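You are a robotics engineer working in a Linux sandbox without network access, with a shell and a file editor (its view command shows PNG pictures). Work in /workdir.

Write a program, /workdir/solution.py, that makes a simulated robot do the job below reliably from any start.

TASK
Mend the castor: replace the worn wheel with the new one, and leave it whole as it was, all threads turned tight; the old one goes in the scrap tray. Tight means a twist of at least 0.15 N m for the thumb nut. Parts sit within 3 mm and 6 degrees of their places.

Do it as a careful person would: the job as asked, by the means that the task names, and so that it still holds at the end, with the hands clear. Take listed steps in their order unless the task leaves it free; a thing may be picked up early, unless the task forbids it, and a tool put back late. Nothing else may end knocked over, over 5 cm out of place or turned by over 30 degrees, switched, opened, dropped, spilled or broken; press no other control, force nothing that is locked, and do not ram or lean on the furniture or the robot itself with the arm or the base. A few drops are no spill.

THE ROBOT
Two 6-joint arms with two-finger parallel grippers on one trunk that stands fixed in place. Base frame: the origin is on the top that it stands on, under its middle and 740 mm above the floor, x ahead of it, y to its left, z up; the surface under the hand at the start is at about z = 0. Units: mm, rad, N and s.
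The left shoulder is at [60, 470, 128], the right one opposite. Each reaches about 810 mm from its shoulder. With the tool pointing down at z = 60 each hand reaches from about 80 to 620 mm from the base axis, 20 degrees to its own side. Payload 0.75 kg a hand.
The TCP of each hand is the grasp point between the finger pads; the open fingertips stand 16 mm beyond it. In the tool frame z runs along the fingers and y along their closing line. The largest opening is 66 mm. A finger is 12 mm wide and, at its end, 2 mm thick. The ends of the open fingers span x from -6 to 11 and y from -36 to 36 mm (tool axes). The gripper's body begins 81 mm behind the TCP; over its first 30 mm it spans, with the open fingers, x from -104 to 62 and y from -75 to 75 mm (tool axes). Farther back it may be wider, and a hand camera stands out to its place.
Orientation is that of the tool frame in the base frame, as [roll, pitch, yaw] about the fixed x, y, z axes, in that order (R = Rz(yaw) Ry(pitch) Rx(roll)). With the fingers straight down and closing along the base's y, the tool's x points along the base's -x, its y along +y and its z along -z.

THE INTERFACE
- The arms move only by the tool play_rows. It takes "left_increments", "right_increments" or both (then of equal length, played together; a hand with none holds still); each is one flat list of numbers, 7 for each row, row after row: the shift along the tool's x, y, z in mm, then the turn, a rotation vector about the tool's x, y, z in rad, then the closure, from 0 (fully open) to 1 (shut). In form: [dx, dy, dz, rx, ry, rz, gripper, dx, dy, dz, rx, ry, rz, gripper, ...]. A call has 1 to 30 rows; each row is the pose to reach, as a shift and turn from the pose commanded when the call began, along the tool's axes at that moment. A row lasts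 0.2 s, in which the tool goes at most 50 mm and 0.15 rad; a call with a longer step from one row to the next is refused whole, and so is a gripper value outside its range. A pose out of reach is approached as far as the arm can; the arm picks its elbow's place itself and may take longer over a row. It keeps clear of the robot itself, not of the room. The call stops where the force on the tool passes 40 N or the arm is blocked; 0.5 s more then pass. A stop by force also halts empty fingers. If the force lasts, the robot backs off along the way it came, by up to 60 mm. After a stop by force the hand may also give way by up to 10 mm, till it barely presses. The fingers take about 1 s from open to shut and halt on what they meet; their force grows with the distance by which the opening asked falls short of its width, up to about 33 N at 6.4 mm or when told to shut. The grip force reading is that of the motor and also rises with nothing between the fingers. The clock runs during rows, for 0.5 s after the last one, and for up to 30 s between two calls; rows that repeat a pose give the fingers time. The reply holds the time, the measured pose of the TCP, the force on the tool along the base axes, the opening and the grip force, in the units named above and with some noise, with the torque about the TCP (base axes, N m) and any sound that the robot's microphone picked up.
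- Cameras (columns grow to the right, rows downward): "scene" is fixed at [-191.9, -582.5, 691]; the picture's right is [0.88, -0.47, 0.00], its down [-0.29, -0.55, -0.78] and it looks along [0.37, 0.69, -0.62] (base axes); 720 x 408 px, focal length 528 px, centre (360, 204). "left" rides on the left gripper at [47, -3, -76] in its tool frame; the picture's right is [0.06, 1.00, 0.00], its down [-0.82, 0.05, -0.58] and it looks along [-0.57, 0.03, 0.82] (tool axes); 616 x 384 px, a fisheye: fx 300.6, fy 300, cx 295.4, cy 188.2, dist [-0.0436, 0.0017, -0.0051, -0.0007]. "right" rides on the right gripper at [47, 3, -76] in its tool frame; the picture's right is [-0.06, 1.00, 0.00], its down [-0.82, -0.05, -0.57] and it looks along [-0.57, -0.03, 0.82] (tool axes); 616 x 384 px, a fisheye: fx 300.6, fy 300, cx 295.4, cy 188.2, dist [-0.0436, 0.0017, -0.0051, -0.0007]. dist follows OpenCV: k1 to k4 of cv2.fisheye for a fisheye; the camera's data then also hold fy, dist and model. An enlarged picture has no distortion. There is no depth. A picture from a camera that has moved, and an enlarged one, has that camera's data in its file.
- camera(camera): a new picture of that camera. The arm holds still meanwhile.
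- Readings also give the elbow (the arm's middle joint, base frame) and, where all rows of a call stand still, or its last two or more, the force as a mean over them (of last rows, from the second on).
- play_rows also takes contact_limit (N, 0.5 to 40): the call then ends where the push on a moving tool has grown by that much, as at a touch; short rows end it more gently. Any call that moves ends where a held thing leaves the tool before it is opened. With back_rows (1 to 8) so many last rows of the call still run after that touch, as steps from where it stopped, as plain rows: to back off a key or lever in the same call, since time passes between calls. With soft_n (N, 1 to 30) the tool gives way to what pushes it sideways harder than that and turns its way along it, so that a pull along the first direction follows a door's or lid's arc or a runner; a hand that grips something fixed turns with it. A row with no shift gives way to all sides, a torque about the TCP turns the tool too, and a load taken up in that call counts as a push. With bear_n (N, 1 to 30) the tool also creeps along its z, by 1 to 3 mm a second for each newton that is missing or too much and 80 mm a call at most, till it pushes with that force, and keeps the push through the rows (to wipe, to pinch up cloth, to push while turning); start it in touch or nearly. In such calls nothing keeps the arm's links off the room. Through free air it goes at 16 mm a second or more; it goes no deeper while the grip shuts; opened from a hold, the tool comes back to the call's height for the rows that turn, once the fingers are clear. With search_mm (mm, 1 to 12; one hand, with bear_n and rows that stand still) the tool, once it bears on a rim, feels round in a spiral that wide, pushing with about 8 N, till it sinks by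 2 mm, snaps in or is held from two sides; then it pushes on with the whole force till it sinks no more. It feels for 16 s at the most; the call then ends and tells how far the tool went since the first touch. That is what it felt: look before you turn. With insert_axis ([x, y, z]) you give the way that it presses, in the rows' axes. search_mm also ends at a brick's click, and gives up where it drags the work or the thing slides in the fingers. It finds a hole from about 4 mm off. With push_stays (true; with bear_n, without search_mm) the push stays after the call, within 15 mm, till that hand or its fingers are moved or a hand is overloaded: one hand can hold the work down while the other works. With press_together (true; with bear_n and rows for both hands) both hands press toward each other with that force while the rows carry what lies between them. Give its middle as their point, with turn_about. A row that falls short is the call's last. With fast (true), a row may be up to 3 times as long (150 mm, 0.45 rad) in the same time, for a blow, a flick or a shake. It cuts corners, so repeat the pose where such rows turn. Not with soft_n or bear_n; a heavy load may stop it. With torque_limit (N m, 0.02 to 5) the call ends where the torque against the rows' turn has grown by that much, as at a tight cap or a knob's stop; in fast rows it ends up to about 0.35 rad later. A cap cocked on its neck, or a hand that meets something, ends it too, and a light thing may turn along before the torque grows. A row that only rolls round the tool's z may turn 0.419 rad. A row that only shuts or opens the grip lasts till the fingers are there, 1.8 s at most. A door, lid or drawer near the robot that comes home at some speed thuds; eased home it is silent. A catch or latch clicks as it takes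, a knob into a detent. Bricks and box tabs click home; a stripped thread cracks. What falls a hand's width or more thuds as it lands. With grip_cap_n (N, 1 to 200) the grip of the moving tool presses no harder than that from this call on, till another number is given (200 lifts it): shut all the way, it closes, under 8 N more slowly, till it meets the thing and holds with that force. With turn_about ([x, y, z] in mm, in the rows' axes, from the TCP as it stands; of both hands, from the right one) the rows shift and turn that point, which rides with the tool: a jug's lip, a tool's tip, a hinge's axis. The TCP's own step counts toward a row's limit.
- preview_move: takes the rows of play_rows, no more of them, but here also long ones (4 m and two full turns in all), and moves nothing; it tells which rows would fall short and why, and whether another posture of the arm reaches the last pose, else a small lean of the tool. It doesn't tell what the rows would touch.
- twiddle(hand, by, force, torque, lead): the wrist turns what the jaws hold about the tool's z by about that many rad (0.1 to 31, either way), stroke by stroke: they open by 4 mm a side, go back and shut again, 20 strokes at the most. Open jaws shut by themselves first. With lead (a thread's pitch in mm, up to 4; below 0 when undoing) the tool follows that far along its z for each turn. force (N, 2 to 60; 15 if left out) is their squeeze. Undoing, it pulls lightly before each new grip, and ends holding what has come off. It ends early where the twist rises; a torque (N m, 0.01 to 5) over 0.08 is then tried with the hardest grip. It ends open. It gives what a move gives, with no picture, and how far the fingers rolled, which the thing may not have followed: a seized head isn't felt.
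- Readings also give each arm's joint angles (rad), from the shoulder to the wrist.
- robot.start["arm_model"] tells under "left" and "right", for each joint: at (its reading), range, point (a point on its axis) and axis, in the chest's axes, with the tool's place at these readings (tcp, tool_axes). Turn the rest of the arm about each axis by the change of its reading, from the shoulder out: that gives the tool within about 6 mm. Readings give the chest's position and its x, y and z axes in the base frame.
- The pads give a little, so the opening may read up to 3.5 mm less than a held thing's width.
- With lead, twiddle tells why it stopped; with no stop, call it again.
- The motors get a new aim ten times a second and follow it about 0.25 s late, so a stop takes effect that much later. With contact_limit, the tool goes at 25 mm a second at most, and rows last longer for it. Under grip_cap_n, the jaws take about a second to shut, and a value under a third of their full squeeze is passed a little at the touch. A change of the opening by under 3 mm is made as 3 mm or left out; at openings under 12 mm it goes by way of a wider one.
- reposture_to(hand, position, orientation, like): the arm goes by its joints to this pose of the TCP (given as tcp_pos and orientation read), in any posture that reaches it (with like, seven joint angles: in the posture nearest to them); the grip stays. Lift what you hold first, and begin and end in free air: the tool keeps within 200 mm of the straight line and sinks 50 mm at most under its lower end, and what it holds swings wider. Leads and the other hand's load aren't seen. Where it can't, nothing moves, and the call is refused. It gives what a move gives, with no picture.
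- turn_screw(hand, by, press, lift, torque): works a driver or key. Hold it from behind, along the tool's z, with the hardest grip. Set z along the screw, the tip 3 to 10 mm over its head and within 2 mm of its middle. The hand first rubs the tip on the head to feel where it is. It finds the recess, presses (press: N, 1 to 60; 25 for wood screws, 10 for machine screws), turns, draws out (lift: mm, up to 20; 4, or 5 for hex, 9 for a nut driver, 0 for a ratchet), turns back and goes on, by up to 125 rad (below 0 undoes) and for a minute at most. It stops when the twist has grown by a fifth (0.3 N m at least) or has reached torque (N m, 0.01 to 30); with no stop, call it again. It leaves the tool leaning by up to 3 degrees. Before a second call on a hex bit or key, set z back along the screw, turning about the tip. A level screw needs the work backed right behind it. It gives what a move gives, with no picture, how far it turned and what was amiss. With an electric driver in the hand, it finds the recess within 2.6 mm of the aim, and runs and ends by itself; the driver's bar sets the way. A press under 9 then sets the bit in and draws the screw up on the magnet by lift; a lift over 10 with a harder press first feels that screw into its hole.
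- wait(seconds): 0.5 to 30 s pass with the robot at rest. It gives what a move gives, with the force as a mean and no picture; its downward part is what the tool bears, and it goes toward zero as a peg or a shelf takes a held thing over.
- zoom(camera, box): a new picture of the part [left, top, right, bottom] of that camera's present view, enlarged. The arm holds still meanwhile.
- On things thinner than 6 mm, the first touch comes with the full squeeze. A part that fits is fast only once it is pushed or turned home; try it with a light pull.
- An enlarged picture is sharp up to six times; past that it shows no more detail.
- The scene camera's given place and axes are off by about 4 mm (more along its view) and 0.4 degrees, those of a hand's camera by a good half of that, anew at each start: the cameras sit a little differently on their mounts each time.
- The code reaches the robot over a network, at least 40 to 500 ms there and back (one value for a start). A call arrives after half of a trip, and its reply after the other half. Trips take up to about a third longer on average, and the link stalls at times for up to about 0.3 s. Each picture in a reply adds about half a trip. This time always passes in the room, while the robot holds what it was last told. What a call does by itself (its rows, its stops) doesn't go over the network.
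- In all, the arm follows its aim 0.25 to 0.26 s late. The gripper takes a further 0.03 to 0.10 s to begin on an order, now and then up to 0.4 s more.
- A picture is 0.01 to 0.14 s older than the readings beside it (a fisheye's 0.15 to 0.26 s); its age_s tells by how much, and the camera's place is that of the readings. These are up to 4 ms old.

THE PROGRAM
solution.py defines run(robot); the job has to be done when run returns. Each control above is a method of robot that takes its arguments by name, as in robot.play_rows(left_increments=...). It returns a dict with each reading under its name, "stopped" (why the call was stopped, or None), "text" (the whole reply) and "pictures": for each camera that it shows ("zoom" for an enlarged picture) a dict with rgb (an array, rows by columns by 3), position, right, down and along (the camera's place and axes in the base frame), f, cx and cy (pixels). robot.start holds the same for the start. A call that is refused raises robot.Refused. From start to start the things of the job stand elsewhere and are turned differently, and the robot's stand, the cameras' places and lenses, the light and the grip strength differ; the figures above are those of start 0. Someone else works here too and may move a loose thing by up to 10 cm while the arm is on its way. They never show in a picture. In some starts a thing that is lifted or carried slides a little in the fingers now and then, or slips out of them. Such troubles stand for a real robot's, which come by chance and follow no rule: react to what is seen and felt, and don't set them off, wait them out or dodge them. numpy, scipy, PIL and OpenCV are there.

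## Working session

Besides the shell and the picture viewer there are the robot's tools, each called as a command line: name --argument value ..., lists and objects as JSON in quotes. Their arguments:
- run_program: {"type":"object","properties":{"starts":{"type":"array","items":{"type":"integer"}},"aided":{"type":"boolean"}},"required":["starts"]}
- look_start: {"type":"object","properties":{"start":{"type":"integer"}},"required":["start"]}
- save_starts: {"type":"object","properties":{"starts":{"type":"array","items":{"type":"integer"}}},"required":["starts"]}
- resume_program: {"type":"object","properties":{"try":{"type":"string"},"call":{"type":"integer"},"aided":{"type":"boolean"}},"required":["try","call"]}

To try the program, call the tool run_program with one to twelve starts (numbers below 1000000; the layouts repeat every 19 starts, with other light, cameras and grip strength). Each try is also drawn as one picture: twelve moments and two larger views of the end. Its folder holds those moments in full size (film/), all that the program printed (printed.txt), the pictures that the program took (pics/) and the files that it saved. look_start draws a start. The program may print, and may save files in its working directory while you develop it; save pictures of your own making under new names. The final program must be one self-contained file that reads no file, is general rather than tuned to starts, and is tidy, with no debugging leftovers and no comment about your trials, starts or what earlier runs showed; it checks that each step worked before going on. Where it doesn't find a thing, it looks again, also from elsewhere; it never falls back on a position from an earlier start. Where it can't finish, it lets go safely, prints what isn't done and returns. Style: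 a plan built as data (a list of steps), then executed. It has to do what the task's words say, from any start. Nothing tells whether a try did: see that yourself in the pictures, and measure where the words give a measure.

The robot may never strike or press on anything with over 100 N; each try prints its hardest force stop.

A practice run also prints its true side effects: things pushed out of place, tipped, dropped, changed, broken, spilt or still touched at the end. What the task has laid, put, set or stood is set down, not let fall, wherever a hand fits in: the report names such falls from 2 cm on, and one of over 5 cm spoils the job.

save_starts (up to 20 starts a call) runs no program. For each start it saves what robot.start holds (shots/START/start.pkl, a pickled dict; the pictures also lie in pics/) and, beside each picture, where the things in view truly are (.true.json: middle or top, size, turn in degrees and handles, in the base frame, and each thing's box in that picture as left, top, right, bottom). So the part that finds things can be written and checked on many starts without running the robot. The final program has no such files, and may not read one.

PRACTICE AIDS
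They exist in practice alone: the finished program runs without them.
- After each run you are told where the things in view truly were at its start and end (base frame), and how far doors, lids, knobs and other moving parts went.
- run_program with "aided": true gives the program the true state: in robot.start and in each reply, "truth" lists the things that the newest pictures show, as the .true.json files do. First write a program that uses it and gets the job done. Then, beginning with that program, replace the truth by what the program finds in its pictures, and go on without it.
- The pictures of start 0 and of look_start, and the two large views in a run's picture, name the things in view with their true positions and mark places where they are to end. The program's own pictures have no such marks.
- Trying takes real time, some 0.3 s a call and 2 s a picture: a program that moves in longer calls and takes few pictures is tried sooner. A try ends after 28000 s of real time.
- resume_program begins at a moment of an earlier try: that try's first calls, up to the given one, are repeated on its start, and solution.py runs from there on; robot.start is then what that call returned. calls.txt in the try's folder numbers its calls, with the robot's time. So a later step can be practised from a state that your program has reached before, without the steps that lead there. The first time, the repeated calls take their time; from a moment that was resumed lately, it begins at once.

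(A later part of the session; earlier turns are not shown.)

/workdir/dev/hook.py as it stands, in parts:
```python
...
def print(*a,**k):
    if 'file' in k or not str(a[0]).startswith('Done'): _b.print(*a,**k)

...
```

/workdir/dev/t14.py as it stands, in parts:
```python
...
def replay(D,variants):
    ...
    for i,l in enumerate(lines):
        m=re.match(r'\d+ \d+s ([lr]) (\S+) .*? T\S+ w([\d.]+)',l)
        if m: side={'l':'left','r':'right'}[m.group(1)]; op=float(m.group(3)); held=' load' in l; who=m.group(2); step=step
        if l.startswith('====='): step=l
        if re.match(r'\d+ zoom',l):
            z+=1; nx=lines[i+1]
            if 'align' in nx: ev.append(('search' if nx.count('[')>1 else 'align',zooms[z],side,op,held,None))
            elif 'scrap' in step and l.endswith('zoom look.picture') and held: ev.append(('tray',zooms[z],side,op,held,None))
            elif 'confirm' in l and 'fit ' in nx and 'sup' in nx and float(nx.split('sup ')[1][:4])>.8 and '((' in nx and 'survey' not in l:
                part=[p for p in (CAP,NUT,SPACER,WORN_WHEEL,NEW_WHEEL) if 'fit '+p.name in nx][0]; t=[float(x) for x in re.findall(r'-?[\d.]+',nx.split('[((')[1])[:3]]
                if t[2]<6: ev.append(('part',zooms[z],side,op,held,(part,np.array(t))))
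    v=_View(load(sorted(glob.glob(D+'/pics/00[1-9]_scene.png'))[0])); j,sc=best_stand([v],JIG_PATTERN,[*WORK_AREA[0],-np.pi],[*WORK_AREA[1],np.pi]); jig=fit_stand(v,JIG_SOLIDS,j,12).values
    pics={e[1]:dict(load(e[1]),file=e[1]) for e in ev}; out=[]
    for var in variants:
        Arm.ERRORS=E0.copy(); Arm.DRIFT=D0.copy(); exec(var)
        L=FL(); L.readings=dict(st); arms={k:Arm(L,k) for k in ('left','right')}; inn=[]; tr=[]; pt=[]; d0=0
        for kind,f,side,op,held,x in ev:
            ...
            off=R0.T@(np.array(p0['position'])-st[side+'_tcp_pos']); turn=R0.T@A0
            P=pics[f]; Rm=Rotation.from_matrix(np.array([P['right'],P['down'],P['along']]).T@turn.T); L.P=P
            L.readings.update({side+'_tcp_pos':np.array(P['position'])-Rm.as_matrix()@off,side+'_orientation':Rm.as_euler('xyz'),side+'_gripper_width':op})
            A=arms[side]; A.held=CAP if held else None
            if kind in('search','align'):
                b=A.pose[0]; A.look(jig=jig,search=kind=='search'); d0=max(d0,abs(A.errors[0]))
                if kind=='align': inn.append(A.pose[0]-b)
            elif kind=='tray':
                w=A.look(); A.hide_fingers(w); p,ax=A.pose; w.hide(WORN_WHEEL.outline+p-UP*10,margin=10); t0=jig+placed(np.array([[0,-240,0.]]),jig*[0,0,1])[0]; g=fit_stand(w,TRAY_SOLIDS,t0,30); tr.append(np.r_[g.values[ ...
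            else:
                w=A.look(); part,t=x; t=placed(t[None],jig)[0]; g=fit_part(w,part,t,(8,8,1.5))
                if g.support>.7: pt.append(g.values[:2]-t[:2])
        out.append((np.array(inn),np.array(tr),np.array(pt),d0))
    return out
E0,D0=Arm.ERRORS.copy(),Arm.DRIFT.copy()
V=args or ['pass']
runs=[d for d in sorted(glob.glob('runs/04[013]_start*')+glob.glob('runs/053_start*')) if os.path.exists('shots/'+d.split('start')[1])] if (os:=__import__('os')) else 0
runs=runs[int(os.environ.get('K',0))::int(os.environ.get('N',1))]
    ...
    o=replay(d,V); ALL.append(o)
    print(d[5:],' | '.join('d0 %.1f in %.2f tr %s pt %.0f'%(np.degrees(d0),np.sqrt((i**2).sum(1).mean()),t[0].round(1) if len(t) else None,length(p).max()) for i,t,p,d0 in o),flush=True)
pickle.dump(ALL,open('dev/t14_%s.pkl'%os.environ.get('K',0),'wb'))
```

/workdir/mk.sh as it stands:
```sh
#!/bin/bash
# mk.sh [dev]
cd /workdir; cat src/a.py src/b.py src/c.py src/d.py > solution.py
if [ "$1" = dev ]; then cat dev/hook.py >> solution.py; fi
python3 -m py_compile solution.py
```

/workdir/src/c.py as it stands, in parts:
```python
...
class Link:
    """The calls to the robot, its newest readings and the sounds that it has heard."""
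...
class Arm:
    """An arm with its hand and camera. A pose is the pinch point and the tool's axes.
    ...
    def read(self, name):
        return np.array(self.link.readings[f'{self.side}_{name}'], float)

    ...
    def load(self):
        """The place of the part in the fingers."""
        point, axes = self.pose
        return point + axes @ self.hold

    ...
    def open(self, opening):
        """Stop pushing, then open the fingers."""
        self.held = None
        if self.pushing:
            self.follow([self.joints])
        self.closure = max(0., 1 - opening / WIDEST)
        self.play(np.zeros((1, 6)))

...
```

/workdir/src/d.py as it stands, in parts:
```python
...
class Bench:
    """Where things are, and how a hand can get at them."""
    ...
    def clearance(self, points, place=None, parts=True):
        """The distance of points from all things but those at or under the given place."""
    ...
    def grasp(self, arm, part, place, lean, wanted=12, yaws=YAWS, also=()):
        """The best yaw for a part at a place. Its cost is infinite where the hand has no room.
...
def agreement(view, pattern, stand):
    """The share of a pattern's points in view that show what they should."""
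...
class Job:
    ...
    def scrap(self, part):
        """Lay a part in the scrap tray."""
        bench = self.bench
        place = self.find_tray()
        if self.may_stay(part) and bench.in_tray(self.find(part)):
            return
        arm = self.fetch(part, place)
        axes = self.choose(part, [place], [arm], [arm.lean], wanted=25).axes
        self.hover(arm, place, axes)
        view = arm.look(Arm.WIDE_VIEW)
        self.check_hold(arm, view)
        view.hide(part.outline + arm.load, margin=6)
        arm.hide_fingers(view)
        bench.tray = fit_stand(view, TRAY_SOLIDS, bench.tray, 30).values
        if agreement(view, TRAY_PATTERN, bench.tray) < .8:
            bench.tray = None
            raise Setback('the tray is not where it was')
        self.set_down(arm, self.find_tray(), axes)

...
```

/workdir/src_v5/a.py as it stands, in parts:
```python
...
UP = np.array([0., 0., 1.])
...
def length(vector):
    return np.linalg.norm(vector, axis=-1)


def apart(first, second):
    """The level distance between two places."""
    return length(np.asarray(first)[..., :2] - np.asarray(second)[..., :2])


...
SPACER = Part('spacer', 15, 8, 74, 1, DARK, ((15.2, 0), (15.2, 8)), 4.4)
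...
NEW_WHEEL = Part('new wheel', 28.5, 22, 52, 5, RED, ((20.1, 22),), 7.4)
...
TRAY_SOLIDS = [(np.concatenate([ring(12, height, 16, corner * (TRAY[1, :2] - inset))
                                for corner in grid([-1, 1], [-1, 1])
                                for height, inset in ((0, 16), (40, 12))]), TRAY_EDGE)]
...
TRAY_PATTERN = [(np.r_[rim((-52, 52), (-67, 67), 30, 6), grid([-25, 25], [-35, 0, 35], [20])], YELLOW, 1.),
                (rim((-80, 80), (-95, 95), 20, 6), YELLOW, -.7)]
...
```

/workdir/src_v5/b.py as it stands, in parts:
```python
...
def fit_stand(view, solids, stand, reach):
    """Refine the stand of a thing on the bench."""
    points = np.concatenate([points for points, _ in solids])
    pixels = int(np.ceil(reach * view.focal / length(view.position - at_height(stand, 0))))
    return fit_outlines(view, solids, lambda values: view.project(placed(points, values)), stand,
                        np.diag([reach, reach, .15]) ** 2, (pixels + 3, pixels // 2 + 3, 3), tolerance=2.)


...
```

```bash
cd /workdir && sed -i 's/bench.tray) < .8:/bench.tray) < .85:/' src/d.py && ./mk.sh && cat dev/t1.py | head -30 && python3 - <<'E'
s=open('dev/t14.py').read()
s=s.replace("tr.append(np.r_[g.values[:2]-t0[:2],g.support])","""tr.append(np.r_[g.values[:2]-t0[:2],g.support])
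                if len(tr)==1:
                    o=[]
                    for r in (0,15,30,45,60,100):
                        for a in (np.arange(8)*np.pi/4+.2 if r else [0]):
                            h=fit_stand(w,TRAY_SOLIDS,g.values+[r*np.cos(a),r*np.sin(a),0],30); ag=agreement(w,TRAY_PATTERN,h.values); e=apart(h.values,g.values)
                            o.append((r,ag,e,h.support))
                    o=np.array(o); ok=o[:,1]>=.85
                    print('   ag0 %.2f'%o[0,1],'pass by r',[int(ok[o[:,0]==r].sum()) for r in (15,30,45,60,100)],'worst accepted err %.0f'%(o[ok,2].max() if ok.any() else -1), 'sup there %.2f'%(o[ok][o[ok,2].argmax(),3] if ok.any() else -1))""")
s=s.replace("elif 'confirm' in l and","elif 0 and 'confirm' in l and").replace("length(p).max()","0")
open('dev/t15.py','w').write(s)
E
(K=0 N=2 timeout 560 python3 dev/t15.py 'pass' > /tmp/k0.txt 2>&1 & K=1 N=2 timeout 560 python3 dev/t15.py 'pass' > /tmp/k1.txt 2>&1; wait); cat /tmp/k0.txt /tmp/k1.txt | cut -c1-250
```

```text
import sys,json,pickle,time,glob
from PIL import Image
for f in 'abcd': exec(open(f'/workdir/src/{f}.py').read())
np.set_printoptions(precision=2,suppress=True,linewidth=170)
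C={0:(190,30),1:(140,30),2:(240,80),3:(240,-20),4:(240,-20),5:(90,80),6:(140,30),7:(140,30),8:(290,-120),9:(140,-20),10:(240,-20),11:(190,-20),12:(290,30),13:(190,80),14:(240,30),15:(240,-20),16:(140,30),17:(290,-70),18:(240,-70)}
def truth(s):
    T={}
    for f in glob.glob(f'shots/{s}/pics/*.true.json'):
        d=json.load(open(f))
        for t in (d if isinstance(d,list) else d['things']):
            if 'centre' in t: T[t['name']]=t
    return T
def load(f):
    f=f.rsplit('.',1)[0]; d=json.load(open(f+'.json')); d['rgb']=np.array(Image.open(f+'.png').convert('RGB')); return d
def sheet(ims,cols,out,k=1):
    H=max(i.shape[0] for i in ims);W=max(i.shape[1] for i in ims)
    S=np.zeros((H*((len(ims)+cols-1)//cols),W*cols,3),np.uint8)
    for n,i in enumerate(ims): S[H*(n//cols):H*(n//cols)+i.shape[0],W*(n%cols):W*(n%cols)+i.shape[1]]=i
    Image.fromarray(cv2.resize(S,None,fx=k,fy=k,interpolation=cv2.INTER_AREA)).save(out)
def shown(v,solids=(),mask=None):
    im=(np.clip(v.image/1.3,0,1)**.8*255).astype(np.uint8)
    cs,_=cv2.findContours(v.open,cv2.RETR_LIST,cv2.CHAIN_APPROX_SIMPLE); cv2.drawContours(im,cs,-1,(0,160,255),1)
    if mask is not None:
        cs,_=cv2.findContours(np.uint8(mask>.5),cv2.RETR_LIST,cv2.CHAIN_APPROX_SIMPLE); cv2.drawContours(im,cs,-1,(255,0,255),1)
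    for P in solids: cv2.polylines(im,[cv2.convexHull(np.int32(v.project(P)*16))],True,(255,255,0),1,cv2.LINE_AA,4)
    return im
if __name__=='__main__':
  for s in range(19):
    st=pickle.load(open(f'shots/{s}/start.pkl','rb')); v=View(st['pictures']['scene']); T=truth(s); c=np.array([*C[s],0.]); t=time.time()
    j,sc=best_stand([v],JIG_PATTERN,[*WORK_AREA[0],-np.pi],[*WORK_AREA[1],np.pi]); f=fit_stand(v,JIG_SOLIDS,j,10); o=f.values-c
   ag0 0.94 pass by r [8, 5, 0, 0, 0] worst accepted err 0 sup there 0.73
040_start119 d0 0.8 in 0.35 tr [-0.6  0.7  0.7] pt 0
   ag0 0.90 pass by r [8, 5, 0, 0, 0] worst accepted err 9 sup there 0.41
040_start121 d0 1.9 in 0.40 tr [0.9 0.7 0.9] pt 0
   ag0 1.00 pass by r [8, 2, 0, 0, 0] worst accepted err 0 sup there 0.69
040_start123 d0 0.8 in 0.51 tr [-1.3 -2.5  0.8] pt 0
   ag0 0.96 pass by r [7, 1, 0, 0, 0] worst accepted err 12 sup there 0.40
040_start125 d0 0.2 in 0.27 tr [2.8 0.6 1. ] pt 0
   ag0 0.95 pass by r [8, 5, 0, 0, 0] worst accepted err 11 sup there 0.40
040_start127 d0 0.9 in 0.44 tr [ 3.1 -0.7  0.8] pt 0
   ag0 0.96 pass by r [8, 1, 0, 0, 0] worst accepted err 0 sup there 1.00
040_start129 d0 0.2 in 0.47 tr [8.3 0.8 1. ] pt 0
   ag0 1.00 pass by r [7, 1, 0, 0, 0] worst accepted err 1 sup there 0.53
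041_start131 d0 0.2 in 0.43 tr [-0.3 -4.3  1. ] pt 0
   ag0 1.00 pass by r [8, 2, 0, 0, 0] worst accepted err 12 sup there 0.39
041_start135 d0 0.4 in 0.32 tr [ 1.6 -7.9  0.7] pt 0
   ag0 0.96 pass by r [8, 3, 0, 0, 0] worst accepted err 14 sup there 0.42
043_start205 d0 0.6 in 0.41 tr [8.5 0.6 1. ] pt 0
   ag0 1.00 pass by r [8, 2, 0, 0, 0] worst accepted err 13 sup there 0.40
053_start516 d0 0.3 in 0.52 tr [ 2.2 -1.3  1. ] pt 0
   ag0 0.90 pass by r [8, 4, 0, 0, 0] worst accepted err 0 sup there 0.85
040_start120 d0 1.1 in 0.40 tr [ 0.3 -0.4  0.8] pt 0
   ag0 0.96 pass by r [7, 1, 0, 0, 0] worst accepted err 9 sup there 0.50
040_start122 d0 0.4 in 0.42 tr [-1.7 -0.3  1. ] pt 0
   ag0 1.00 pass by r [7, 1, 0, 0, 0] worst accepted err 13 sup there 0.38
040_start124 d0 0.8 in 0.39 tr [-6.2 -2.8  0.7] pt 0
   ag0 1.00 pass by r [8, 3, 0, 0, 0] worst accepted err 14 sup there 0.37
040_start126 d0 0.3 in 0.46 tr [1.5 0.6 0.7] pt 0
   ag0 1.00 pass by r [7, 1, 0, 0, 0] worst accepted err 3 sup there 0.72
040_start128 d0 0.2 in 0.35 tr [-1.8 -2.   0.7] pt 0
   ag0 0.90 pass by r [8, 4, 0, 0, 0] worst accepted err 0 sup there 0.84
040_start130 d0 1.3 in 0.46 tr [1.8 0.5 0.8] pt 0
   ag0 0.97 pass by r [7, 1, 0, 0, 0] worst accepted err 13 sup there 0.39
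041_start132 d0 0.6 in 0.44 tr [0.5 0.4 1. ] pt 0
   ag0 1.00 pass by r [8, 2, 0, 0, 0] worst accepted err 13 sup there 0.39
041_start136 d0 0.1 in 0.37 tr [ 2.1 -5.3  1. ] pt 0
   ag0 0.96 pass by r [8, 2, 0, 0, 0] worst accepted err 14 sup there 0.40
043_start208 d0 0.3 in 0.65 tr [-0.1 -0.4  1. ] pt 0
   ag0 0.90 pass by r [8, 4, 0, 0, 0] worst accepted err 0 sup there 0.85
053_start519 d0 0.7 in 0.31 tr [ 1.6 -0.   0.9] pt 0
```

```bash
cd /workdir && ./mk.sh && cp -r src src_v6 && cp solution.py dev/clean_v6.py && md5sum solution.py && awk 'length>120' solution.py | wc -l && grep -n "_J\b\|_draw\|open(" solution.py | grep -v "arm.open\|def open"
```

```text
d71aea6f92e408567020f483572aa861  solution.py
0
```

run_program --starts '[600,601,602,603,604,605,606,607,608,609,610,611]'

```text
start 600: the program ran to its end; ended at 615 s after 372 calls; force stops 0; side effects: none; picture: runs/056_start600/film.png
truly, at the start (base frame, mm): new wheel middle [193.0, 264.0, 11.0], turned 133.0 degrees; hub cap middle [190.0, -20.0, 87.0], turned -90.0 degrees; worn wheel middle [190.0, -20.0, 63.0], turned -90.0 degrees; scrap tray top [190.0, -260.0, 4.0], turned -90.0 degrees; leaflet middle [459.0, 33.0, 133.0], turned -94.0 degrees; scrap tray middle [190.0, -260.0, 20.0], turned -90.0 degrees
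truly, at the end (base frame, mm): new wheel middle [190.0, -20.0, 63.0], turned 132.0 degrees; hub cap middle [190.0, -20.0, 87.0], turned -89.0 degrees; worn wheel middle [190.0, -259.0, 15.0], turned -87.0 degrees; scrap tray top [190.0, -260.0, 4.0], turned -90.0 degrees; scrap tray middle [190.0, -260.0, 20.0], turned -90.0 degrees
Done: find the things
Done: see just where the scrap tray stands
Done: take off the cap
Done: undo the thumb nut
Setback (lay the thumb nut aside): the thumb nut is no longer in the fingers
Done: lay the thumb nut aside
Done: take off the spacer
Done: put the worn wheel in the scrap tray
Done: fit the new wheel
Done: fit the spacer
Done: put the thumb nut on the axle
The thumb nut has taken a twist of 0.52 N m
Done: turn the thumb nut tight
Done: put the cap on
Done: press the cap home
Done: take the hands clear

start 601: the program ran to its end; ended at 577 s after 355 calls; force stops 0; side effects: none; picture: runs/056_start601/film.png
truly, at the start (base frame, mm): new wheel middle [325.0, 258.0, 11.0], turned 136.0 degrees; hub cap middle [290.0, 30.0, 87.0], turned -90.0 degrees; worn wheel middle [290.0, 30.0, 63.0], turned -90.0 degrees; scrap tray top [290.0, -210.0, 4.0], turned -90.0 degrees; leaflet middle [519.0, 115.0, 133.0], turned -86.0 degrees; scrap tray middle [290.0, -210.0, 20.0], turned -90.0 degrees
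truly, at the end (base frame, mm): new wheel middle [290.0, 30.0, 63.0], turned 129.0 degrees; hub cap middle [290.0, 30.0, 89.0], turned -91.0 degrees; worn wheel middle [291.0, -210.0, 15.0], turned 74.0 degrees; scrap tray top [290.0, -210.0, 4.0], turned -90.0 degrees; scrap tray middle [290.0, -210.0, 20.0], turned -90.0 degrees; leaflet middle [519.0, 115.0, 133.0], turned -86.0 degrees
Done: find the things
Done: see just where the scrap tray stands
Done: take off the cap
Done: undo the thumb nut
Done: lay the thumb nut aside
Done: take off the spacer
Done: put the worn wheel in the scrap tray
Setback (fit the new wheel): the new wheel is not in view
Done: fit the new wheel
Done: fit the spacer
Done: put the thumb nut on the axle
The thumb nut has taken a twist of 0.40 N m
Done: turn the thumb nut tight
Done: put the cap on
Done: press the cap home
Done: take the hands clear

start 602: the program ran to its end; ended at 845 s after 409 calls; force stops 0; side effects: none; picture: runs/056_start602/film.png
truly, at the start (base frame, mm): new wheel middle [230.0, 228.0, 11.0], turned -11.0 degrees; hub cap middle [190.0, 80.0, 87.0], turned -90.0 degrees; worn wheel middle [190.0, 80.0, 63.0], turned -90.0 degrees; scrap tray top [190.0, -160.0, 4.0], turned -90.0 degrees; leaflet middle [435.0, 183.0, 133.0], turned -75.0 degrees; scrap tray middle [190.0, -160.0, 20.0], turned -90.0 degrees
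truly, at the end (base frame, mm): new wheel middle [190.0, 80.0, 63.0], turned -7.0 degrees; hub cap middle [190.0, 80.0, 87.0], turned -91.0 degrees; worn wheel middle [191.0, -161.0, 15.0], turned -58.0 degrees; scrap tray top [190.0, -160.0, 4.0], turned -90.0 degrees; leaflet middle [435.0, 183.0, 133.0], turned -75.0 degrees; scrap tray middle [190.0, -160.0, 20.0], turned -90.0 degrees
Done: find the things
Done: see just where the scrap tray stands
Done: take off the cap
Done: undo the thumb nut
Setback (lay the thumb nut aside): the thumb nut is no longer in the fingers
Done: lay the thumb nut aside
Done: take off the spacer
Done: put the worn wheel in the scrap tray
Done: fit the new wheel
Done: fit the spacer
Setback (put the thumb nut on the axle): the thumb nut misses the thread, as it does when upside down
Done: put the thumb nut on the axle
The thumb nut has taken a twist of 0.31 N m
Done: turn the thumb nut tight
Done: put the cap on
Done: press the cap home
Done: take the hands clear

start 603: the program ran to its end; ended at 717 s after 362 calls; force stops 0; side effects: none; picture: runs/056_start603/film.png
truly, at the start (base frame, mm): new wheel middle [278.0, -69.0, 11.0], turned -64.0 degrees; hub cap middle [240.0, 30.0, 87.0], turned -90.0 degrees; worn wheel middle [240.0, 30.0, 63.0], turned -90.0 degrees; scrap tray top [240.0, -210.0, 4.0], turned -90.0 degrees; scrap tray middle [240.0, -210.0, 20.0], turned -90.0 degrees; leaflet middle [527.0, -64.0, 133.0], turned -99.0 degrees
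truly, at the end (base frame, mm): new wheel middle [240.0, 30.0, 63.0], turned -107.0 degrees; hub cap middle [240.0, 30.0, 87.0], turned -91.0 degrees; worn wheel middle [240.0, -211.0, 15.0], turned -83.0 degrees; scrap tray top [240.0, -210.0, 4.0], turned -90.0 degrees; scrap tray middle [240.0, -210.0, 20.0], turned -90.0 degrees
Done: find the things
Done: see just where the scrap tray stands
Done: take off the cap
Done: undo the thumb nut
Done: lay the thumb nut aside
Done: take off the spacer
Done: put the worn wheel in the scrap tray
Done: fit the new wheel
Done: fit the spacer
Done: put the thumb nut on the axle
The thumb nut has taken a twist of 0.40 N m
Done: turn the thumb nut tight
Done: put the cap on
Done: press the cap home
Done: take the hands clear

start 604: the program ran to its end; ended at 678 s after 355 calls; force stops 0; side effects: none; picture: runs/056_start604/film.png
truly, at the start (base frame, mm): new wheel middle [364.0, 126.0, 11.0], turned 132.0 degrees; hub cap middle [240.0, -20.0, 87.0], turned -90.0 degrees; worn wheel middle [240.0, -20.0, 63.0], turned -90.0 degrees; scrap tray top [240.0, -260.0, 4.0], turned -90.0 degrees; scrap tray middle [240.0, -260.0, 20.0], turned -90.0 degrees; leaflet middle [551.0, -58.0, 133.0], turned -94.0 degrees
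truly, at the end (base frame, mm): new wheel middle [240.0, -20.0, 63.0], turned 128.0 degrees; hub cap middle [240.0, -20.0, 87.0], turned -90.0 degrees; worn wheel middle [240.0, -258.0, 15.0], turned -90.0 degrees; scrap tray top [240.0, -260.0, 4.0], turned -90.0 degrees; scrap tray middle [240.0, -260.0, 20.0], turned -90.0 degrees
Done: find the things
Done: see just where the scrap tray stands
Done: take off the cap
Done: undo the thumb nut
Done: lay the thumb nut aside
Done: take off the spacer
Done: put the worn wheel in the scrap tray
Setback (fit the new wheel): the new wheel is not where it was expected
Done: fit the new wheel
Done: fit the spacer
Done: put the thumb nut on the axle
The thumb nut has taken a twist of 0.49 N m
Done: turn the thumb nut tight
Done: put the cap on
Done: press the cap home
Done: take the hands clear

start 605: the program ran to its end; ended at 986 s after 494 calls; force stops 0; side effects: none; picture: runs/056_start605/film.png
truly, at the start (base frame, mm): new wheel middle [230.0, 224.0, 11.0], turned 57.0 degrees; hub cap middle [140.0, 30.0, 87.0], turned -90.0 degrees; worn wheel middle [140.0, 30.0, 63.0], turned -90.0 degrees; scrap tray top [140.0, -210.0, 4.0], turned -90.0 degrees; leaflet middle [448.0, -3.0, 133.0], turned -93.0 degrees; scrap tray middle [140.0, -210.0, 20.0], turned -90.0 degrees
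truly, at the end (base frame, mm): new wheel middle [140.0, 29.0, 63.0], turned 56.0 degrees; hub cap middle [140.0, 30.0, 87.0], turned -90.0 degrees; worn wheel middle [142.0, -210.0, 15.0], turned -74.0 degrees; scrap tray top [140.0, -210.0, 4.0], turned -90.0 degrees; scrap tray middle [140.0, -210.0, 20.0], turned -90.0 degrees
Done: find the things
Done: see just where the scrap tray stands
Done: take off the cap
Done: undo the thumb nut
Done: lay the thumb nut aside
Done: take off the spacer
Done: put the worn wheel in the scrap tray
Done: fit the new wheel
Done: fit the spacer
Done: put the thumb nut on the axle
The thumb nut has taken a twist of 0.39 N m
Done: turn the thumb nut tight
Done: put the cap on
Done: press the cap home
Done: take the hands clear

start 606: the program ran to its end; ended at 594 s after 365 calls; force stops 0; side effects: none; picture: runs/056_start606/film.png
truly, at the start (base frame, mm): new wheel middle [194.0, 10.0, 11.0], turned 54.0 degrees; hub cap middle [290.0, -70.0, 87.0], turned -90.0 degrees; worn wheel middle [290.0, -70.0, 63.0], turned -90.0 degrees; scrap tray top [290.0, -310.0, 4.0], turned -90.0 degrees; scrap tray middle [290.0, -310.0, 20.0], turned -90.0 degrees; leaflet middle [568.0, -113.0, 133.0], turned -77.0 degrees
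truly, at the end (base frame, mm): new wheel middle [290.0, -70.0, 63.0], turned 46.0 degrees; hub cap middle [290.0, -70.0, 87.0], turned -100.0 degrees; worn wheel middle [290.0, -308.0, 15.0], turned -90.0 degrees; scrap tray top [290.0, -310.0, 4.0], turned -90.0 degrees; scrap tray middle [290.0, -310.0, 20.0], turned -90.0 degrees
Done: find the things
Done: see just where the scrap tray stands
Done: take off the cap
Done: undo the thumb nut
Done: lay the thumb nut aside
Done: take off the spacer
Done: put the worn wheel in the scrap tray
Done: fit the new wheel
Done: fit the spacer
Setback (put the thumb nut on the axle): the thumb nut is not where it was expected
Done: put the thumb nut on the axle
The thumb nut has taken a twist of 0.44 N m
Done: turn the thumb nut tight
Done: put the cap on
Done: press the cap home
Done: take the hands clear

start 607: the program ran to its end; ended at 381 s after 178 calls; force stops 0; side effects: none; picture: runs/056_start607/film.png
truly, at the start (base frame, mm): new wheel middle [293.0, 73.0, 11.0], turned -154.0 degrees; hub cap middle [240.0, -70.0, 87.0], turned -90.0 degrees; worn wheel middle [240.0, -70.0, 63.0], turned -90.0 degrees; scrap tray top [240.0, -310.0, 4.0], turned -90.0 degrees; scrap tray middle [240.0, -310.0, 20.0], turned -90.0 degrees; leaflet middle [516.0, -105.0, 133.0], turned -79.0 degrees
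truly, at the end (base frame, mm): new wheel middle [240.0, -70.0, 63.0], turned 1.0 degrees; spacer middle [33.0, -302.0, 4.0], turned -88.0 degrees; thumb nut middle [164.0, -169.0, 6.0], turned -170.0 degrees; hub cap middle [366.0, -220.0, 13.0], turned -81.0 degrees; worn wheel middle [242.0, -309.0, 15.0], turned -88.0 degrees; scrap tray top [240.0, -310.0, 4.0], turned -90.0 degrees; scrap tray middle [240.0, -310.0, 20.0], turned -90.0 degrees
Done: find the things
Done: see just where the scrap tray stands
Done: take off the cap
Done: undo the thumb nut
Done: lay the thumb nut aside
Done: take off the spacer
Done: put the worn wheel in the scrap tray
Done: fit the new wheel
Setback (fit the spacer): the spacer is not in view
Setback (fit the spacer): no hand has room for the spacer
Setback (fit the spacer): no hand has room for the spacer
Setback (fit the spacer): no hand has room for the spacer
Setback (fit the spacer): no hand has room for the spacer
Setback (fit the spacer): no hand has room for the spacer
Setback (fit the spacer): no hand has room for the spacer
Setback (fit the spacer): no hand has room for the spacer
Not done: fit the spacer; put the thumb nut on the axle; turn the thumb nut tight; put the cap on; press the cap home; take the hands clear

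start 608: the program ran to its end; ended at 632 s after 334 calls; force stops 0; side effects: none; picture: runs/056_start608/film.png
truly, at the start (base frame, mm): new wheel middle [163.0, 166.0, 11.0], turned 142.0 degrees; hub cap middle [190.0, 30.0, 87.0], turned -90.0 degrees; worn wheel middle [190.0, 30.0, 63.0], turned -90.0 degrees; scrap tray top [190.0, -210.0, 4.0], turned -90.0 degrees; leaflet middle [426.0, 137.0, 133.0], turned -84.0 degrees; scrap tray middle [190.0, -210.0, 20.0], turned -90.0 degrees
truly, at the end (base frame, mm): new wheel middle [190.0, 30.0, 63.0], turned 143.0 degrees; hub cap middle [190.0, 30.0, 87.0], turned -101.0 degrees; worn wheel middle [187.0, -208.0, 15.0], turned -90.0 degrees; scrap tray top [190.0, -210.0, 4.0], turned -90.0 degrees; scrap tray middle [190.0, -210.0, 20.0], turned -90.0 degrees; leaflet middle [426.0, 137.0, 133.0], turned -84.0 degrees
Done: find the things
Done: see just where the scrap tray stands
Done: take off the cap
Done: undo the thumb nut
Done: lay the thumb nut aside
Done: take off the spacer
Done: put the worn wheel in the scrap tray
Done: fit the new wheel
Done: fit the spacer
Done: put the thumb nut on the axle
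The thumb nut has taken a twist of 0.53 N m
Done: turn the thumb nut tight
Done: put the cap on
Done: press the cap home
Done: take the hands clear

start 609: the program ran to its end; ended at 908 s after 414 calls; force stops 0; side effects: none; picture: runs/056_start609/film.png
truly, at the start (base frame, mm): new wheel middle [190.0, 199.0, 11.0], turned 28.0 degrees; hub cap middle [140.0, 30.0, 87.0], turned -90.0 degrees; worn wheel middle [140.0, 30.0, 63.0], turned -90.0 degrees; scrap tray top [140.0, -210.0, 4.0], turned -90.0 degrees; leaflet middle [404.0, -36.0, 133.0], turned -93.0 degrees; scrap tray middle [140.0, -210.0, 20.0], turned -90.0 degrees
truly, at the end (base frame, mm): new wheel middle [140.0, 30.0, 63.0], turned 60.0 degrees; hub cap middle [140.0, 30.0, 89.0], turned -89.0 degrees; worn wheel middle [141.0, -209.0, 15.0], turned -90.0 degrees; scrap tray top [140.0, -210.0, 4.0], turned -90.0 degrees; scrap tray middle [140.0, -210.0, 20.0], turned -90.0 degrees
Done: find the things
Done: see just where the scrap tray stands
Done: take off the cap
Done: undo the thumb nut
Done: lay the thumb nut aside
Done: take off the spacer
Done: put the worn wheel in the scrap tray
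Setback (fit the new wheel): the new wheel is not in view
Done: fit the new wheel
Done: fit the spacer
Done: put the thumb nut on the axle
The thumb nut has taken a twist of 0.30 N m
Done: turn the thumb nut tight
Done: put the cap on
Done: press the cap home
Done: take the hands clear

start 610: the program ran to its end; ended at 698 s after 366 calls; force stops 0; side effects: none; picture: runs/056_start610/film.png
truly, at the start (base frame, mm): new wheel middle [146.0, 274.0, 11.0], turned 126.0 degrees; hub cap middle [240.0, 80.0, 87.0], turned -90.0 degrees; worn wheel middle [240.0, 80.0, 63.0], turned -90.0 degrees; scrap tray top [240.0, -160.0, 4.0], turned -90.0 degrees; leaflet middle [488.0, 124.0, 133.0], turned -90.0 degrees; scrap tray middle [240.0, -160.0, 20.0], turned -90.0 degrees
truly, at the end (base frame, mm): new wheel middle [240.0, 79.0, 63.0], turned 126.0 degrees; hub cap middle [240.0, 80.0, 89.0], turned -92.0 degrees; worn wheel middle [241.0, -161.0, 15.0], turned 48.0 degrees; scrap tray top [240.0, -160.0, 4.0], turned -90.0 degrees; scrap tray middle [240.0, -160.0, 20.0], turned -90.0 degrees; leaflet middle [488.0, 124.0, 133.0], turned -90.0 degrees
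Done: find the things
Done: see just where the scrap tray stands
Done: take off the cap
Done: undo the thumb nut
Done: lay the thumb nut aside
Done: take off the spacer
Done: put the worn wheel in the scrap tray
Done: fit the new wheel
Done: fit the spacer
Done: put the thumb nut on the axle
The thumb nut has taken a twist of 0.54 N m
Done: turn the thumb nut tight
Done: put the cap on
Done: press the cap home
Done: take the hands clear

start 611: the program ran to its end; ended at 621 s after 366 calls; force stops 0; side effects: none; picture: runs/056_start611/film.png
truly, at the start (base frame, mm): new wheel middle [212.0, 132.0, 11.0], turned -49.0 degrees; hub cap middle [240.0, -20.0, 87.0], turned -90.0 degrees; worn wheel middle [240.0, -20.0, 63.0], turned -90.0 degrees; scrap tray top [240.0, -260.0, 4.0], turned -90.0 degrees; scrap tray middle [240.0, -260.0, 20.0], turned -90.0 degrees; leaflet middle [497.0, 86.0, 133.0], turned -77.0 degrees
truly, at the end (base frame, mm): new wheel middle [240.0, -20.0, 63.0], turned -42.0 degrees; hub cap middle [240.0, -20.0, 89.0], turned -90.0 degrees; worn wheel middle [241.0, -260.0, 15.0], turned -89.0 degrees; scrap tray top [240.0, -260.0, 4.0], turned -90.0 degrees; scrap tray middle [240.0, -260.0, 20.0], turned -90.0 degrees
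Done: find the things
Done: see just where the scrap tray stands
Done: take off the cap
Done: undo the thumb nut
Done: lay the thumb nut aside
Done: take off the spacer
Done: put the worn wheel in the scrap tray
Setback (fit the new wheel): the new wheel is not in view
Done: fit the new wheel
Done: fit the spacer
Done: put the thumb nut on the axle
The thumb nut has taken a twist of 0.36 N m
Done: turn the thumb nut tight
Done: put the cap on
Done: press the cap home
Done: take the hands clear
```

View /workdir/runs/056_start607/film.png

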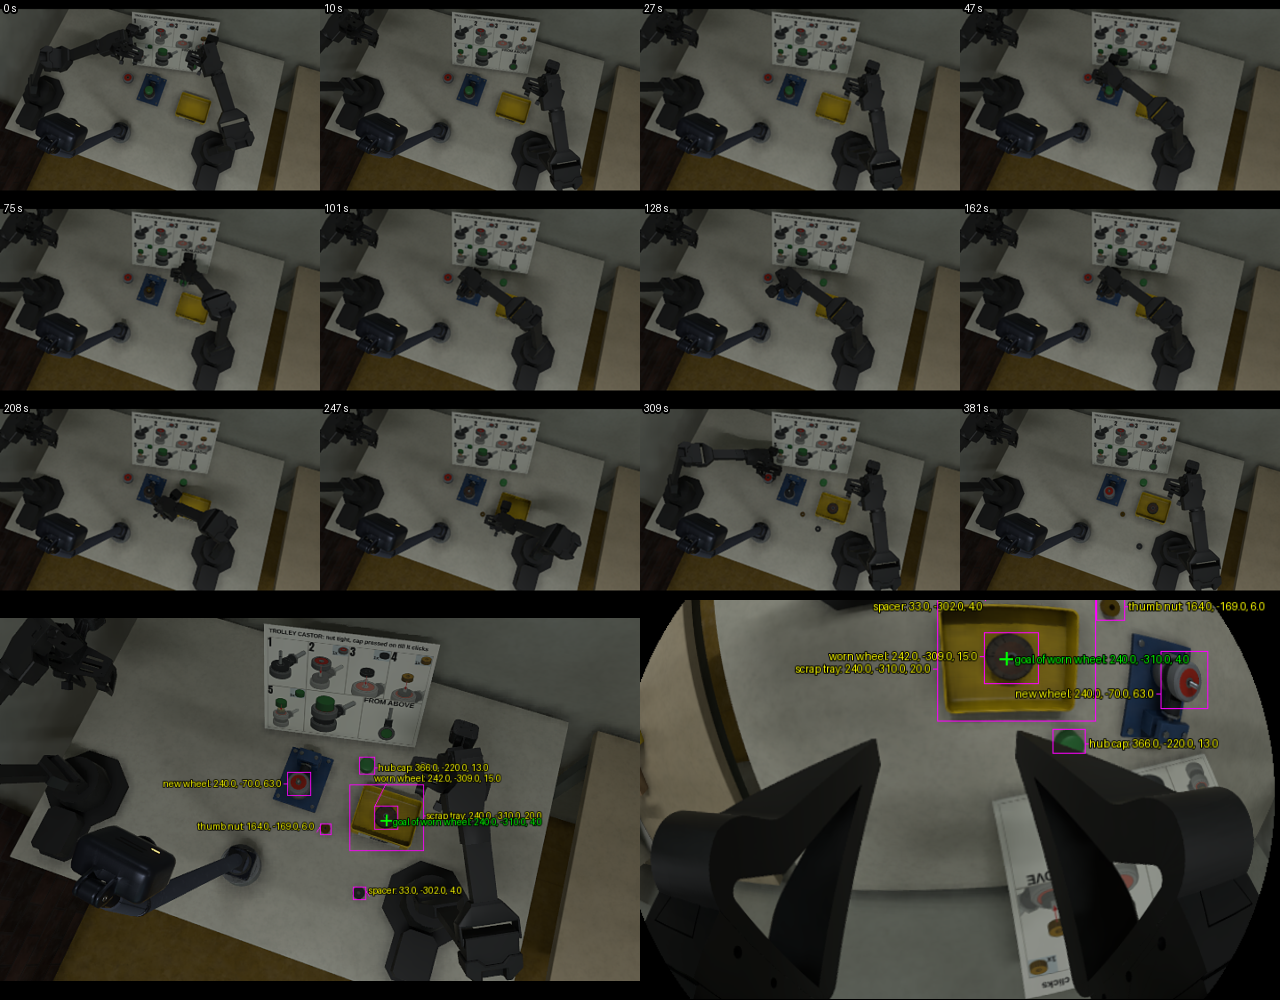

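```bash
cd /workdir && python3 - <<'E'
import pickle,numpy as np
st=pickle.load(open('shots/0/start.pkl','rb'))
for s in ('left','right'):
    m=st['arm_model'][s]
    print(s,{k:np.round(v,2).tolist() for k,v in m.items()})
E
ls dev
```

```text
audit.py
ba0.py
ba1.py
cal1.py
cal2.py
clean_v4.py
clean_v5.py
clean_v6.py
col.py
ds.py
e1.py
e10.py
e11.py
e12.py
e13.py
e14.py
e15.py
e16.py
e17.py
e18.py
e19.py
e2.py
e3.py
e4.py
e5.py
e6.py
e7.py
e8.py
e9.py
ed.py
exp_agree.py
exp_blind.py
exp_drop.py
exp_prev.py
exp_tip.py
exp_tray.py
f1.py
f2.py
f3.py
hand0.py
hol.py
hook.py
k1.py
kin0.py
leaf.py
lg.sh
lib0.py
off.py
plot.py
sheet.py
sheet_run.py
slides.py
t1.py
t10.py
t11.py
t12.py
t13.py
t14.py
t14_0.pkl
t14_0.txt
t14_1.pkl
t14_1.txt
t15.py
t2.py
t3.py
t4.py
t5.py
t6.py
t7.py
t8.py
t9.pkl
t9.py
vis0.py
Traceback (most recent call last):
  File "<stdin>", line 5, in <module>
    return _wrapfunc(a, 'round', decimals=decimals, out=out)
    return _wrapit(obj, method, *args, **kwds)
    result = getattr(arr, method)(*args, **kwds)
numpy._core._exceptions._UFuncOutputCastingError: Cannot cast ufunc 'multiply' output from dtype('float64') to dtype('bool') with casting rule 'same_kind'
```

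```bash
cd /workdir && cat > dev/t16.py <<'E'
__name__='x'; exec(open('dev/t1.py').read())
st=pickle.load(open('shots/0/start.pkl','rb'))
class R: start=st
L=Link(R); arms=[Arm(L,k) for k in ('left','right')]
print(st['arm_model']['right']['range'])
b=Bench(); b.jig=np.array([240,-70,0.]); b.tray=np.array([240,-310,0.]); b.leaflet=np.array([430,-105,.19])
for part in (SPACER,NEW_WHEEL):
  print(part.name); xs=np.arange(-80,200,20)
  print('      '+' '.join('%3d'%x for x in xs))
  for y in range(-400,20,20):
    row=[]
    for x in xs:
        p=np.array([x,y,0.]); s='  .'
        if b.clearance(p+3*UP)<part.radius: s='  #'
        else:
          for lean in (0,.15,.3,.45,.6,.75,.9,1.05,-.15,-.3,-.45,-.6,-.8):
            if any(b.grasp(a,part,p,lean).cost<np.inf for a in arms): s='%3d'%round(lean*10); break
        row.append(s)
    print('%5d '%y+' '.join(row))
E
python3 dev/t16.py; grep -n "INWARD\|1\.34" -r dev/*.py | grep -v clean_ | head
```

```text
[[-3.05433, 3.05433], [-1.81514, 1.22173], [0.0, 0.0], [0.03491, 3.10669], [-3.05433, 3.05433], [-1.8326, 2.19911], [-3.05433, 3.05433]]
spacer
      -80 -60 -40 -20   0  20  40  60  80 100 120 140 160 180
 -400   8  10   .   #   #   #   #   #   #   #   #   #   4   #
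 -380   9  10   .   .   #   #   #   #   #   #   #   .   .   #
 -360   9   .   .   .   .   .   #   #   #   .   4   3   .   #
 -340   9   .   .   .  10  10  10  10   4   3   3   2   .   #
 -320   .  10  10  10  10  10   9   4   3   2   2   0   3   #
 -300   .  10   9  10   6   6   4   4   3   2   0   0   0   #
 -280   .  10   9   8   6   4   4   3   2   2   0   0   0   #
 -260   .  10   9   8   6   4   4   3   2   2   0   0   0   #
 -240   .  10   9   8   6   6   4   3   3   2   0   0   0   #
 -220   .  10   9   8   6   6   4   3   3   2   2   0   0   #
 -200   .  10   9   8   8   6   4   4   3   2   2   0   0   0
 -180   .   .  10   9   8   6   4   4   3   2   2   0   0   0
 -160   .   .  10   9   8   6   6   4   3   3   2   0   0   0
 -140   .   .  10   9   8   6   6   4   3   3   2   2   0   0
 -120   .   .  10   9   8   8   6   4   4   3   2   2   0   0
 -100   .   .   .  10   9   8   6   4   4   3   2   2   0   0
  -80   .   .   .  10   9   8   6   6   4   3   3   2   0   0
  -60   .   .   .   #   #   #   8   6   6   3   3   2   2   0
  -40   .   #   #   #   #   #   #   6   6   4   3   2   2   0
  -20   .   #   #   #   #   #   #   #   4   4   3   2   2   0
    0   #   #   #   #   #   #   #   #   6   4   3   3   2   0
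new wheel
      -80 -60 -40 -20   0  20  40  60  80 100 120 140 160 180
 -400   8  10   #   #   #   #   #   #   #   #   #   #   #   #
 -380   9  10   .   #   #   #   #   #   #   #   #   #   #   #
 -360   9   .   .   .   #   #   #   #   #   #   #   4   #   #
 -340   9   .   .   .  10  10  10  10   4   3   3   3   #   #
 -320   .  10  10  10  10  10   9   4   3   2   0   2   #   #
 -300   .  10   9   8   6   6   4   4   3   2   0   0   #   #
 -280   .  10   9   8   6   4   4   3   2   2   0   0   #   #
 -260   .  10   9   8   6   4   4   3   2   2   0   0   #   #
 -240   .  10   9   8   6   6   4   3   3   2   0   0   #   #
 -220   .  10   9   8   6   6   4   3   3   2   2   0   #   #
 -200   .  10   9   8   8   6   4   4   3   2   2   0   0   0
 -180   .   .  10   9   8   6   4   4   3   2   2   0   0   0
 -160   .   .  10   9   8   6   6   4   3   3   2   0   0   0
 -140   .   .  10   9   8   6   6   4   3   3   2   2   0   #
 -120   .   .  10   9   8   8   6   4   4   3   2   2   0   #
 -100   .   .   .  10   9   8   6   4   4   3   2   2   0   #
  -80   .   .   .   .   #   8   6   6   4   3   3   2   0   #
  -60   .   #   #   #   #   #   #   6   6   3   3   2   2   #
  -40   #   #   #   #   #   #   #   #   6   4   3   2   2   #
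  -20   #   #   #   #   #   #   #   #   4   4   3   2   2   #
    0   #   #   #   #   #   #   #   #   #   4   3   3   2   #
```

```bash
cd /workdir && cat dev/exp_prev.py; grep -rn "INWARD_SWING =" src_v*/ ; grep -l "exp_prev\|preview" runs/*/calls.txt 2>/dev/null | head; cat dev/hook.py; cat dev/exp_drop.py
```

```text
def _probe(job):
    import pickle
    rng=np.random.default_rng(0); out=[]
    for arm in job.arms: job.rest(arm)
    for arm in job.arms:
        s=np.sign(arm.chain.shoulder[1])
        job.hover(arm,np.array([220.,60*s,0]),attitude(0,0),150)
        tcp,axes=arm.chain.forward(arm.aim)
        n=0
        while n<500:
            p=np.array([rng.uniform(30,220),s*rng.uniform(-200,300),rng.choice([10,135])]); yaw=rng.uniform(-3,3); lean=rng.uniform(-.7,.7)
            A=attitude(yaw,lean); q,sp=arm.chain.inverse(p-A@PINCH,A)
            play=np.minimum(q-arm.chain.range[:,0],arm.chain.range[:,1]-q)
            if sp<10 or play[1:].min()<.05 or not 1.1<q[0]<1.6: continue
            H=hand_points(55,p,A)
            if min(post_distance(H,*P).min() for P in ROBOT_POSTS)<-5: continue
            t=p-A@PINCH; n+=1
            r=job.link.robot.preview_move(**{arm.side+'_increments':[*((t-tcp)@axes),*rotation_vector(axes.T@A),0.]})
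            out.append((arm.side,p,yaw,lean,q,min(post_distance(H,*P).min() for P in ROBOT_POSTS),r['text']))
    pickle.dump(out,open('prev.pkl','wb'))
PLAN[:]=[Step('probe',_probe,(),1)]
src_v1/c.py:13:    INWARD_SWING = 1.34      # the shoulder turns no farther towards the trunk
src_v2/c.py:13:    INWARD_SWING = 1.34      # the shoulder turns no farther towards the trunk
src_v3/c.py:13:    INWARD_SWING = 1.34      # the shoulder turns no farther towards the trunk
src_v4/c.py:13:    INWARD_SWING = 1.34      # the shoulder turns no farther towards the trunk
src_v5/c.py:13:    INWARD_SWING = 1.34      # the shoulder turns no farther towards the trunk
src_v6/c.py:13:    INWARD_SWING = 1.34      # the shoulder turns no farther towards the trunk
runs/005_start2/calls.txt
runs/006_start5/calls.txt
runs/007_start5/calls.txt
runs/035_start3/calls.txt

# ---- development hook
import sys as _sys, time as _time, pickle as _pickle
np.set_printoptions(precision=1,suppress=True,linewidth=200)
_L=open('log.txt','w'); _N=[0]; _J=[None]; _T=[None]; _t0=_time.time(); _V=[]
def _say(*a): print(*a,file=_L,flush=True)
def _who():
    f=_sys._getframe(2); n=[]
    while f:
        if f.f_code.co_name not in ('play','follow','attempt','run','<module>','_call','_init') and not f.f_code.co_name.startswith(('_','<')) and f.f_code.co_filename==_who.__code__.co_filename: n.append(f.f_code.co_name)
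        f=f.f_back
    return '.'.join(n[::-1][1:])
_oc=Link.call
def _call(self,name,**k):
    r=_oc(self,name,**k); _N[0]+=1; J=_J[0]
    if r.get('truth'): _T[0]=r['truth']
    if name=='play_rows':
        A=[a for a in J.arms if a.side+'_increments' in k][0]; p,ax=A.pose; o=J.bench.axle(0) if J.bench.jig is not None else 0
        s='%d %.0fs %s %s n%d %s y%.2f t%.1f F%s T%.2f w%.1f'%(_N[0],r['time_s'],A.side[0],_who(),len(k[A.side+'_increments'])//7,p-o,np.arctan2(-ax[0,1],ax[1,1]),np.degrees(np.arccos(min(1,-ax[2,2]))),A.read('wrist_force').round().astype(int),A.wrist_twist,A.opening)
        if A.held: s+=' load%s'%(A.load-o)
        near=[t for t in (_T[0] or []) if 'foot_top_z' in t and 'centre' in t and t['name'] not in('leaflet','scrap tray') and (A.held and t['name'].endswith(A.held.name) or 'nut' in _who() and t['name']=='thumb nut')]
        for t in near: s+=' true[%d %d %d t%d y%d]'%(t['centre'][0]-_C[0],t['centre'][1]-_C[1],t['foot_top_z'][0],t['tilt'],t['yaw'])
        if r['stopped']: s+=' STOP '+r['stopped'][15:90]
        s+=''.join(' |'+l[:130] for l in r['text'].split('\n') if l.startswith('heard') or 'out of reach' in l or 'first touch' in l)
        _say(s)
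    else: _say('%d %s %s'%(_N[0],name,_who()))
    return r
Link.call=_call
_C=np.zeros(2)
_oi=Job.__init__
def _init(self,robot):
    _oi(self,robot); _J[0]=self
    for t in robot.start.get('truth') or []:
        if t['name']=='hub cap' and 'centre' in t: _C[:]=t['centre'][:2]
Job.__init__=_init
def _draw(view,solids,tag,pre='o'):
    im=(np.clip(view.image/1.3,0,1)**.8*255).astype(np.uint8)
    for P in solids: cv2.polylines(im,[cv2.convexHull(np.int32(np.clip(view.project(P),-5000,5000)*16))],True,(255,255,0),1,cv2.LINE_AA,4)
    cv2.putText(im,tag,(4,20),0,.7,(255,0,255),2); cv2.imwrite(pre+'%03d.jpg'%_N[0],im[...,::-1])
_of=fit_part
def fit_part(view,part,place,spread,yaw=0.,hinge=UP,turn=.2):
    f=_of(view,part,place,spread,yaw,hinge,turn); o=_J[0].bench.axle(0); m=UP*part.tall/2; tilt=turn if turn<.1 else 0
    if spread[0]==6 and part.on_side: return f
    _say('     fit',part.name,'from',place-o,'to',f.values[:3]-o,'tilt %.1f sup %.2f'%(np.degrees(f.values[3]),f.support),[(t['centre'][0]-_C[0],t['centre'][1]-_C[1],t['foot_top_z'][0],t['tilt']) for t in (_T[0] or []) if t['name'].endswith(part.name) and 'foot_top_z' in t and 'centre' in t].__repr__().replace('np.float64','').replace('.0',''))
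    _V.append((_N[0],part.name,view.position,view.axes,view.focal,view.centre,np.array(place),spread,np.array(hinge),tilt,f.values,f.support,o,_C.copy(),[t for t in (_T[0] or []) if t['name'].endswith(part.name) and 'centre' in t],cv2.imencode('.png',view.open)[1]))
    _draw(view,[(part.outline-m)@about(hinge,f.values[3]).T+m+f.values[:3]],'%d %s %.2f'%(_N[0],part.name,f.support))
    return f
_oa=Arm.align
_ofo=fit_outlines; _LF=[None]
def fit_outlines(*a,**k):
    _LF[0]=_ofo(*a,**k); return _LF[0]
def _align(self,view,camera,jig,search):
    b=self.pose[0]
    try: _oa(self,view,camera,jig,search)
    finally:
        sup=_LF[0].support
        _say('     align',self.pose[0]-b,'sup %.2f'%sup,*((np.degrees(self.errors[:9]),self.errors[9:]) if search else ()))
        if search or sup<.3:
            view.position,view.axes=camera(self.errors); p,ax=self.pose
            _draw(view,[placed(P,jig) for P,_ in JIG_SOLIDS]+[p+(t-PINCH)@ax.T for t in fingertips(self.opening)],'%d align %.2f'%(_N[0],sup),'a')
Arm.align=_align
_oat=attempt
def attempt(job,step):
    _say('=====',step.title,'real %.0f s'%(_time.time()-_t0)); ok=_oat(job,step); B=job.bench
    if step.action is Job.survey: _say('jig',B.jig,'tray',B.tray,'leaflet',B.leaflet,'new',B.places.get(NEW_WHEEL))
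    _pickle.dump(_V,open('fits.pkl','wb'))
    return ok
_os=Setback.__init__
def _sinit(self,*a): _say('!!!!!',*a); _os(self,*a)
Setback.__init__=_sinit
_or=run
def run(robot):
    _or(robot); print('calls',_N[0],'robot time',_J[0].link.readings['time_s'],'real %.0f'%(_time.time()-_t0))
import builtins as _b
def print(*a,**k):
    if 'file' in k or not str(a[0]).startswith('Done'): _b.print(*a,**k)

_osi=Bench.sight
def _sight(self,view,part):
    r=_osi(self,view,part)
    if r:
        l=self.lies[part]; _say('     sight',part.name,self.places[part]-self.axle(0),'top',np.array(l.top)); _draw(view,[l.outline+self.places[part]],'%d %s sighted'%(_N[0],part.name),'s')
    return r
Bench.sight=_sight

_oc2=Link.call; _D={}
def _call2(self,name,**k):
    J=_J[0]
    if name=='play_rows':
        A=[a for a in J.arms if a.side+'_increments' in k][0]
        if not _D:
            rng=np.random.default_rng(int(abs(self.robot.start['left_tcp_pos'][0])*10)+7)
            _D.update({p:int(rng.integers(1,3)) for p in (CAP,NUT,SPACER)}); _D[WORN_WHEEL]=max(1,int(rng.integers(0,2))); _D[NEW_WHEEL]=int(rng.integers(0,2)); _D['rng']=rng
        w=_who()
        if A.held and 'cross' in w and 'tip_over' not in w:
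            _D[A.held]-=1
            if _D[A.held]==0:
                r=np.array(k[A.side+'_increments']).reshape(-1,7); i=_D['rng'].integers(len(r)//4,len(r)-2); r[i:,6]=0.; k[A.side+'_increments']=r[:min(len(r),i+5)].ravel().tolist()
                _say('DROP',A.held.name)
                rr=_oc2(self,name,**k)
                rr=dict(rr); rr['stopped']='dropped'; self.readings=rr; return rr
    return _oc2(self,name,**k)
Link.call=_call2
```

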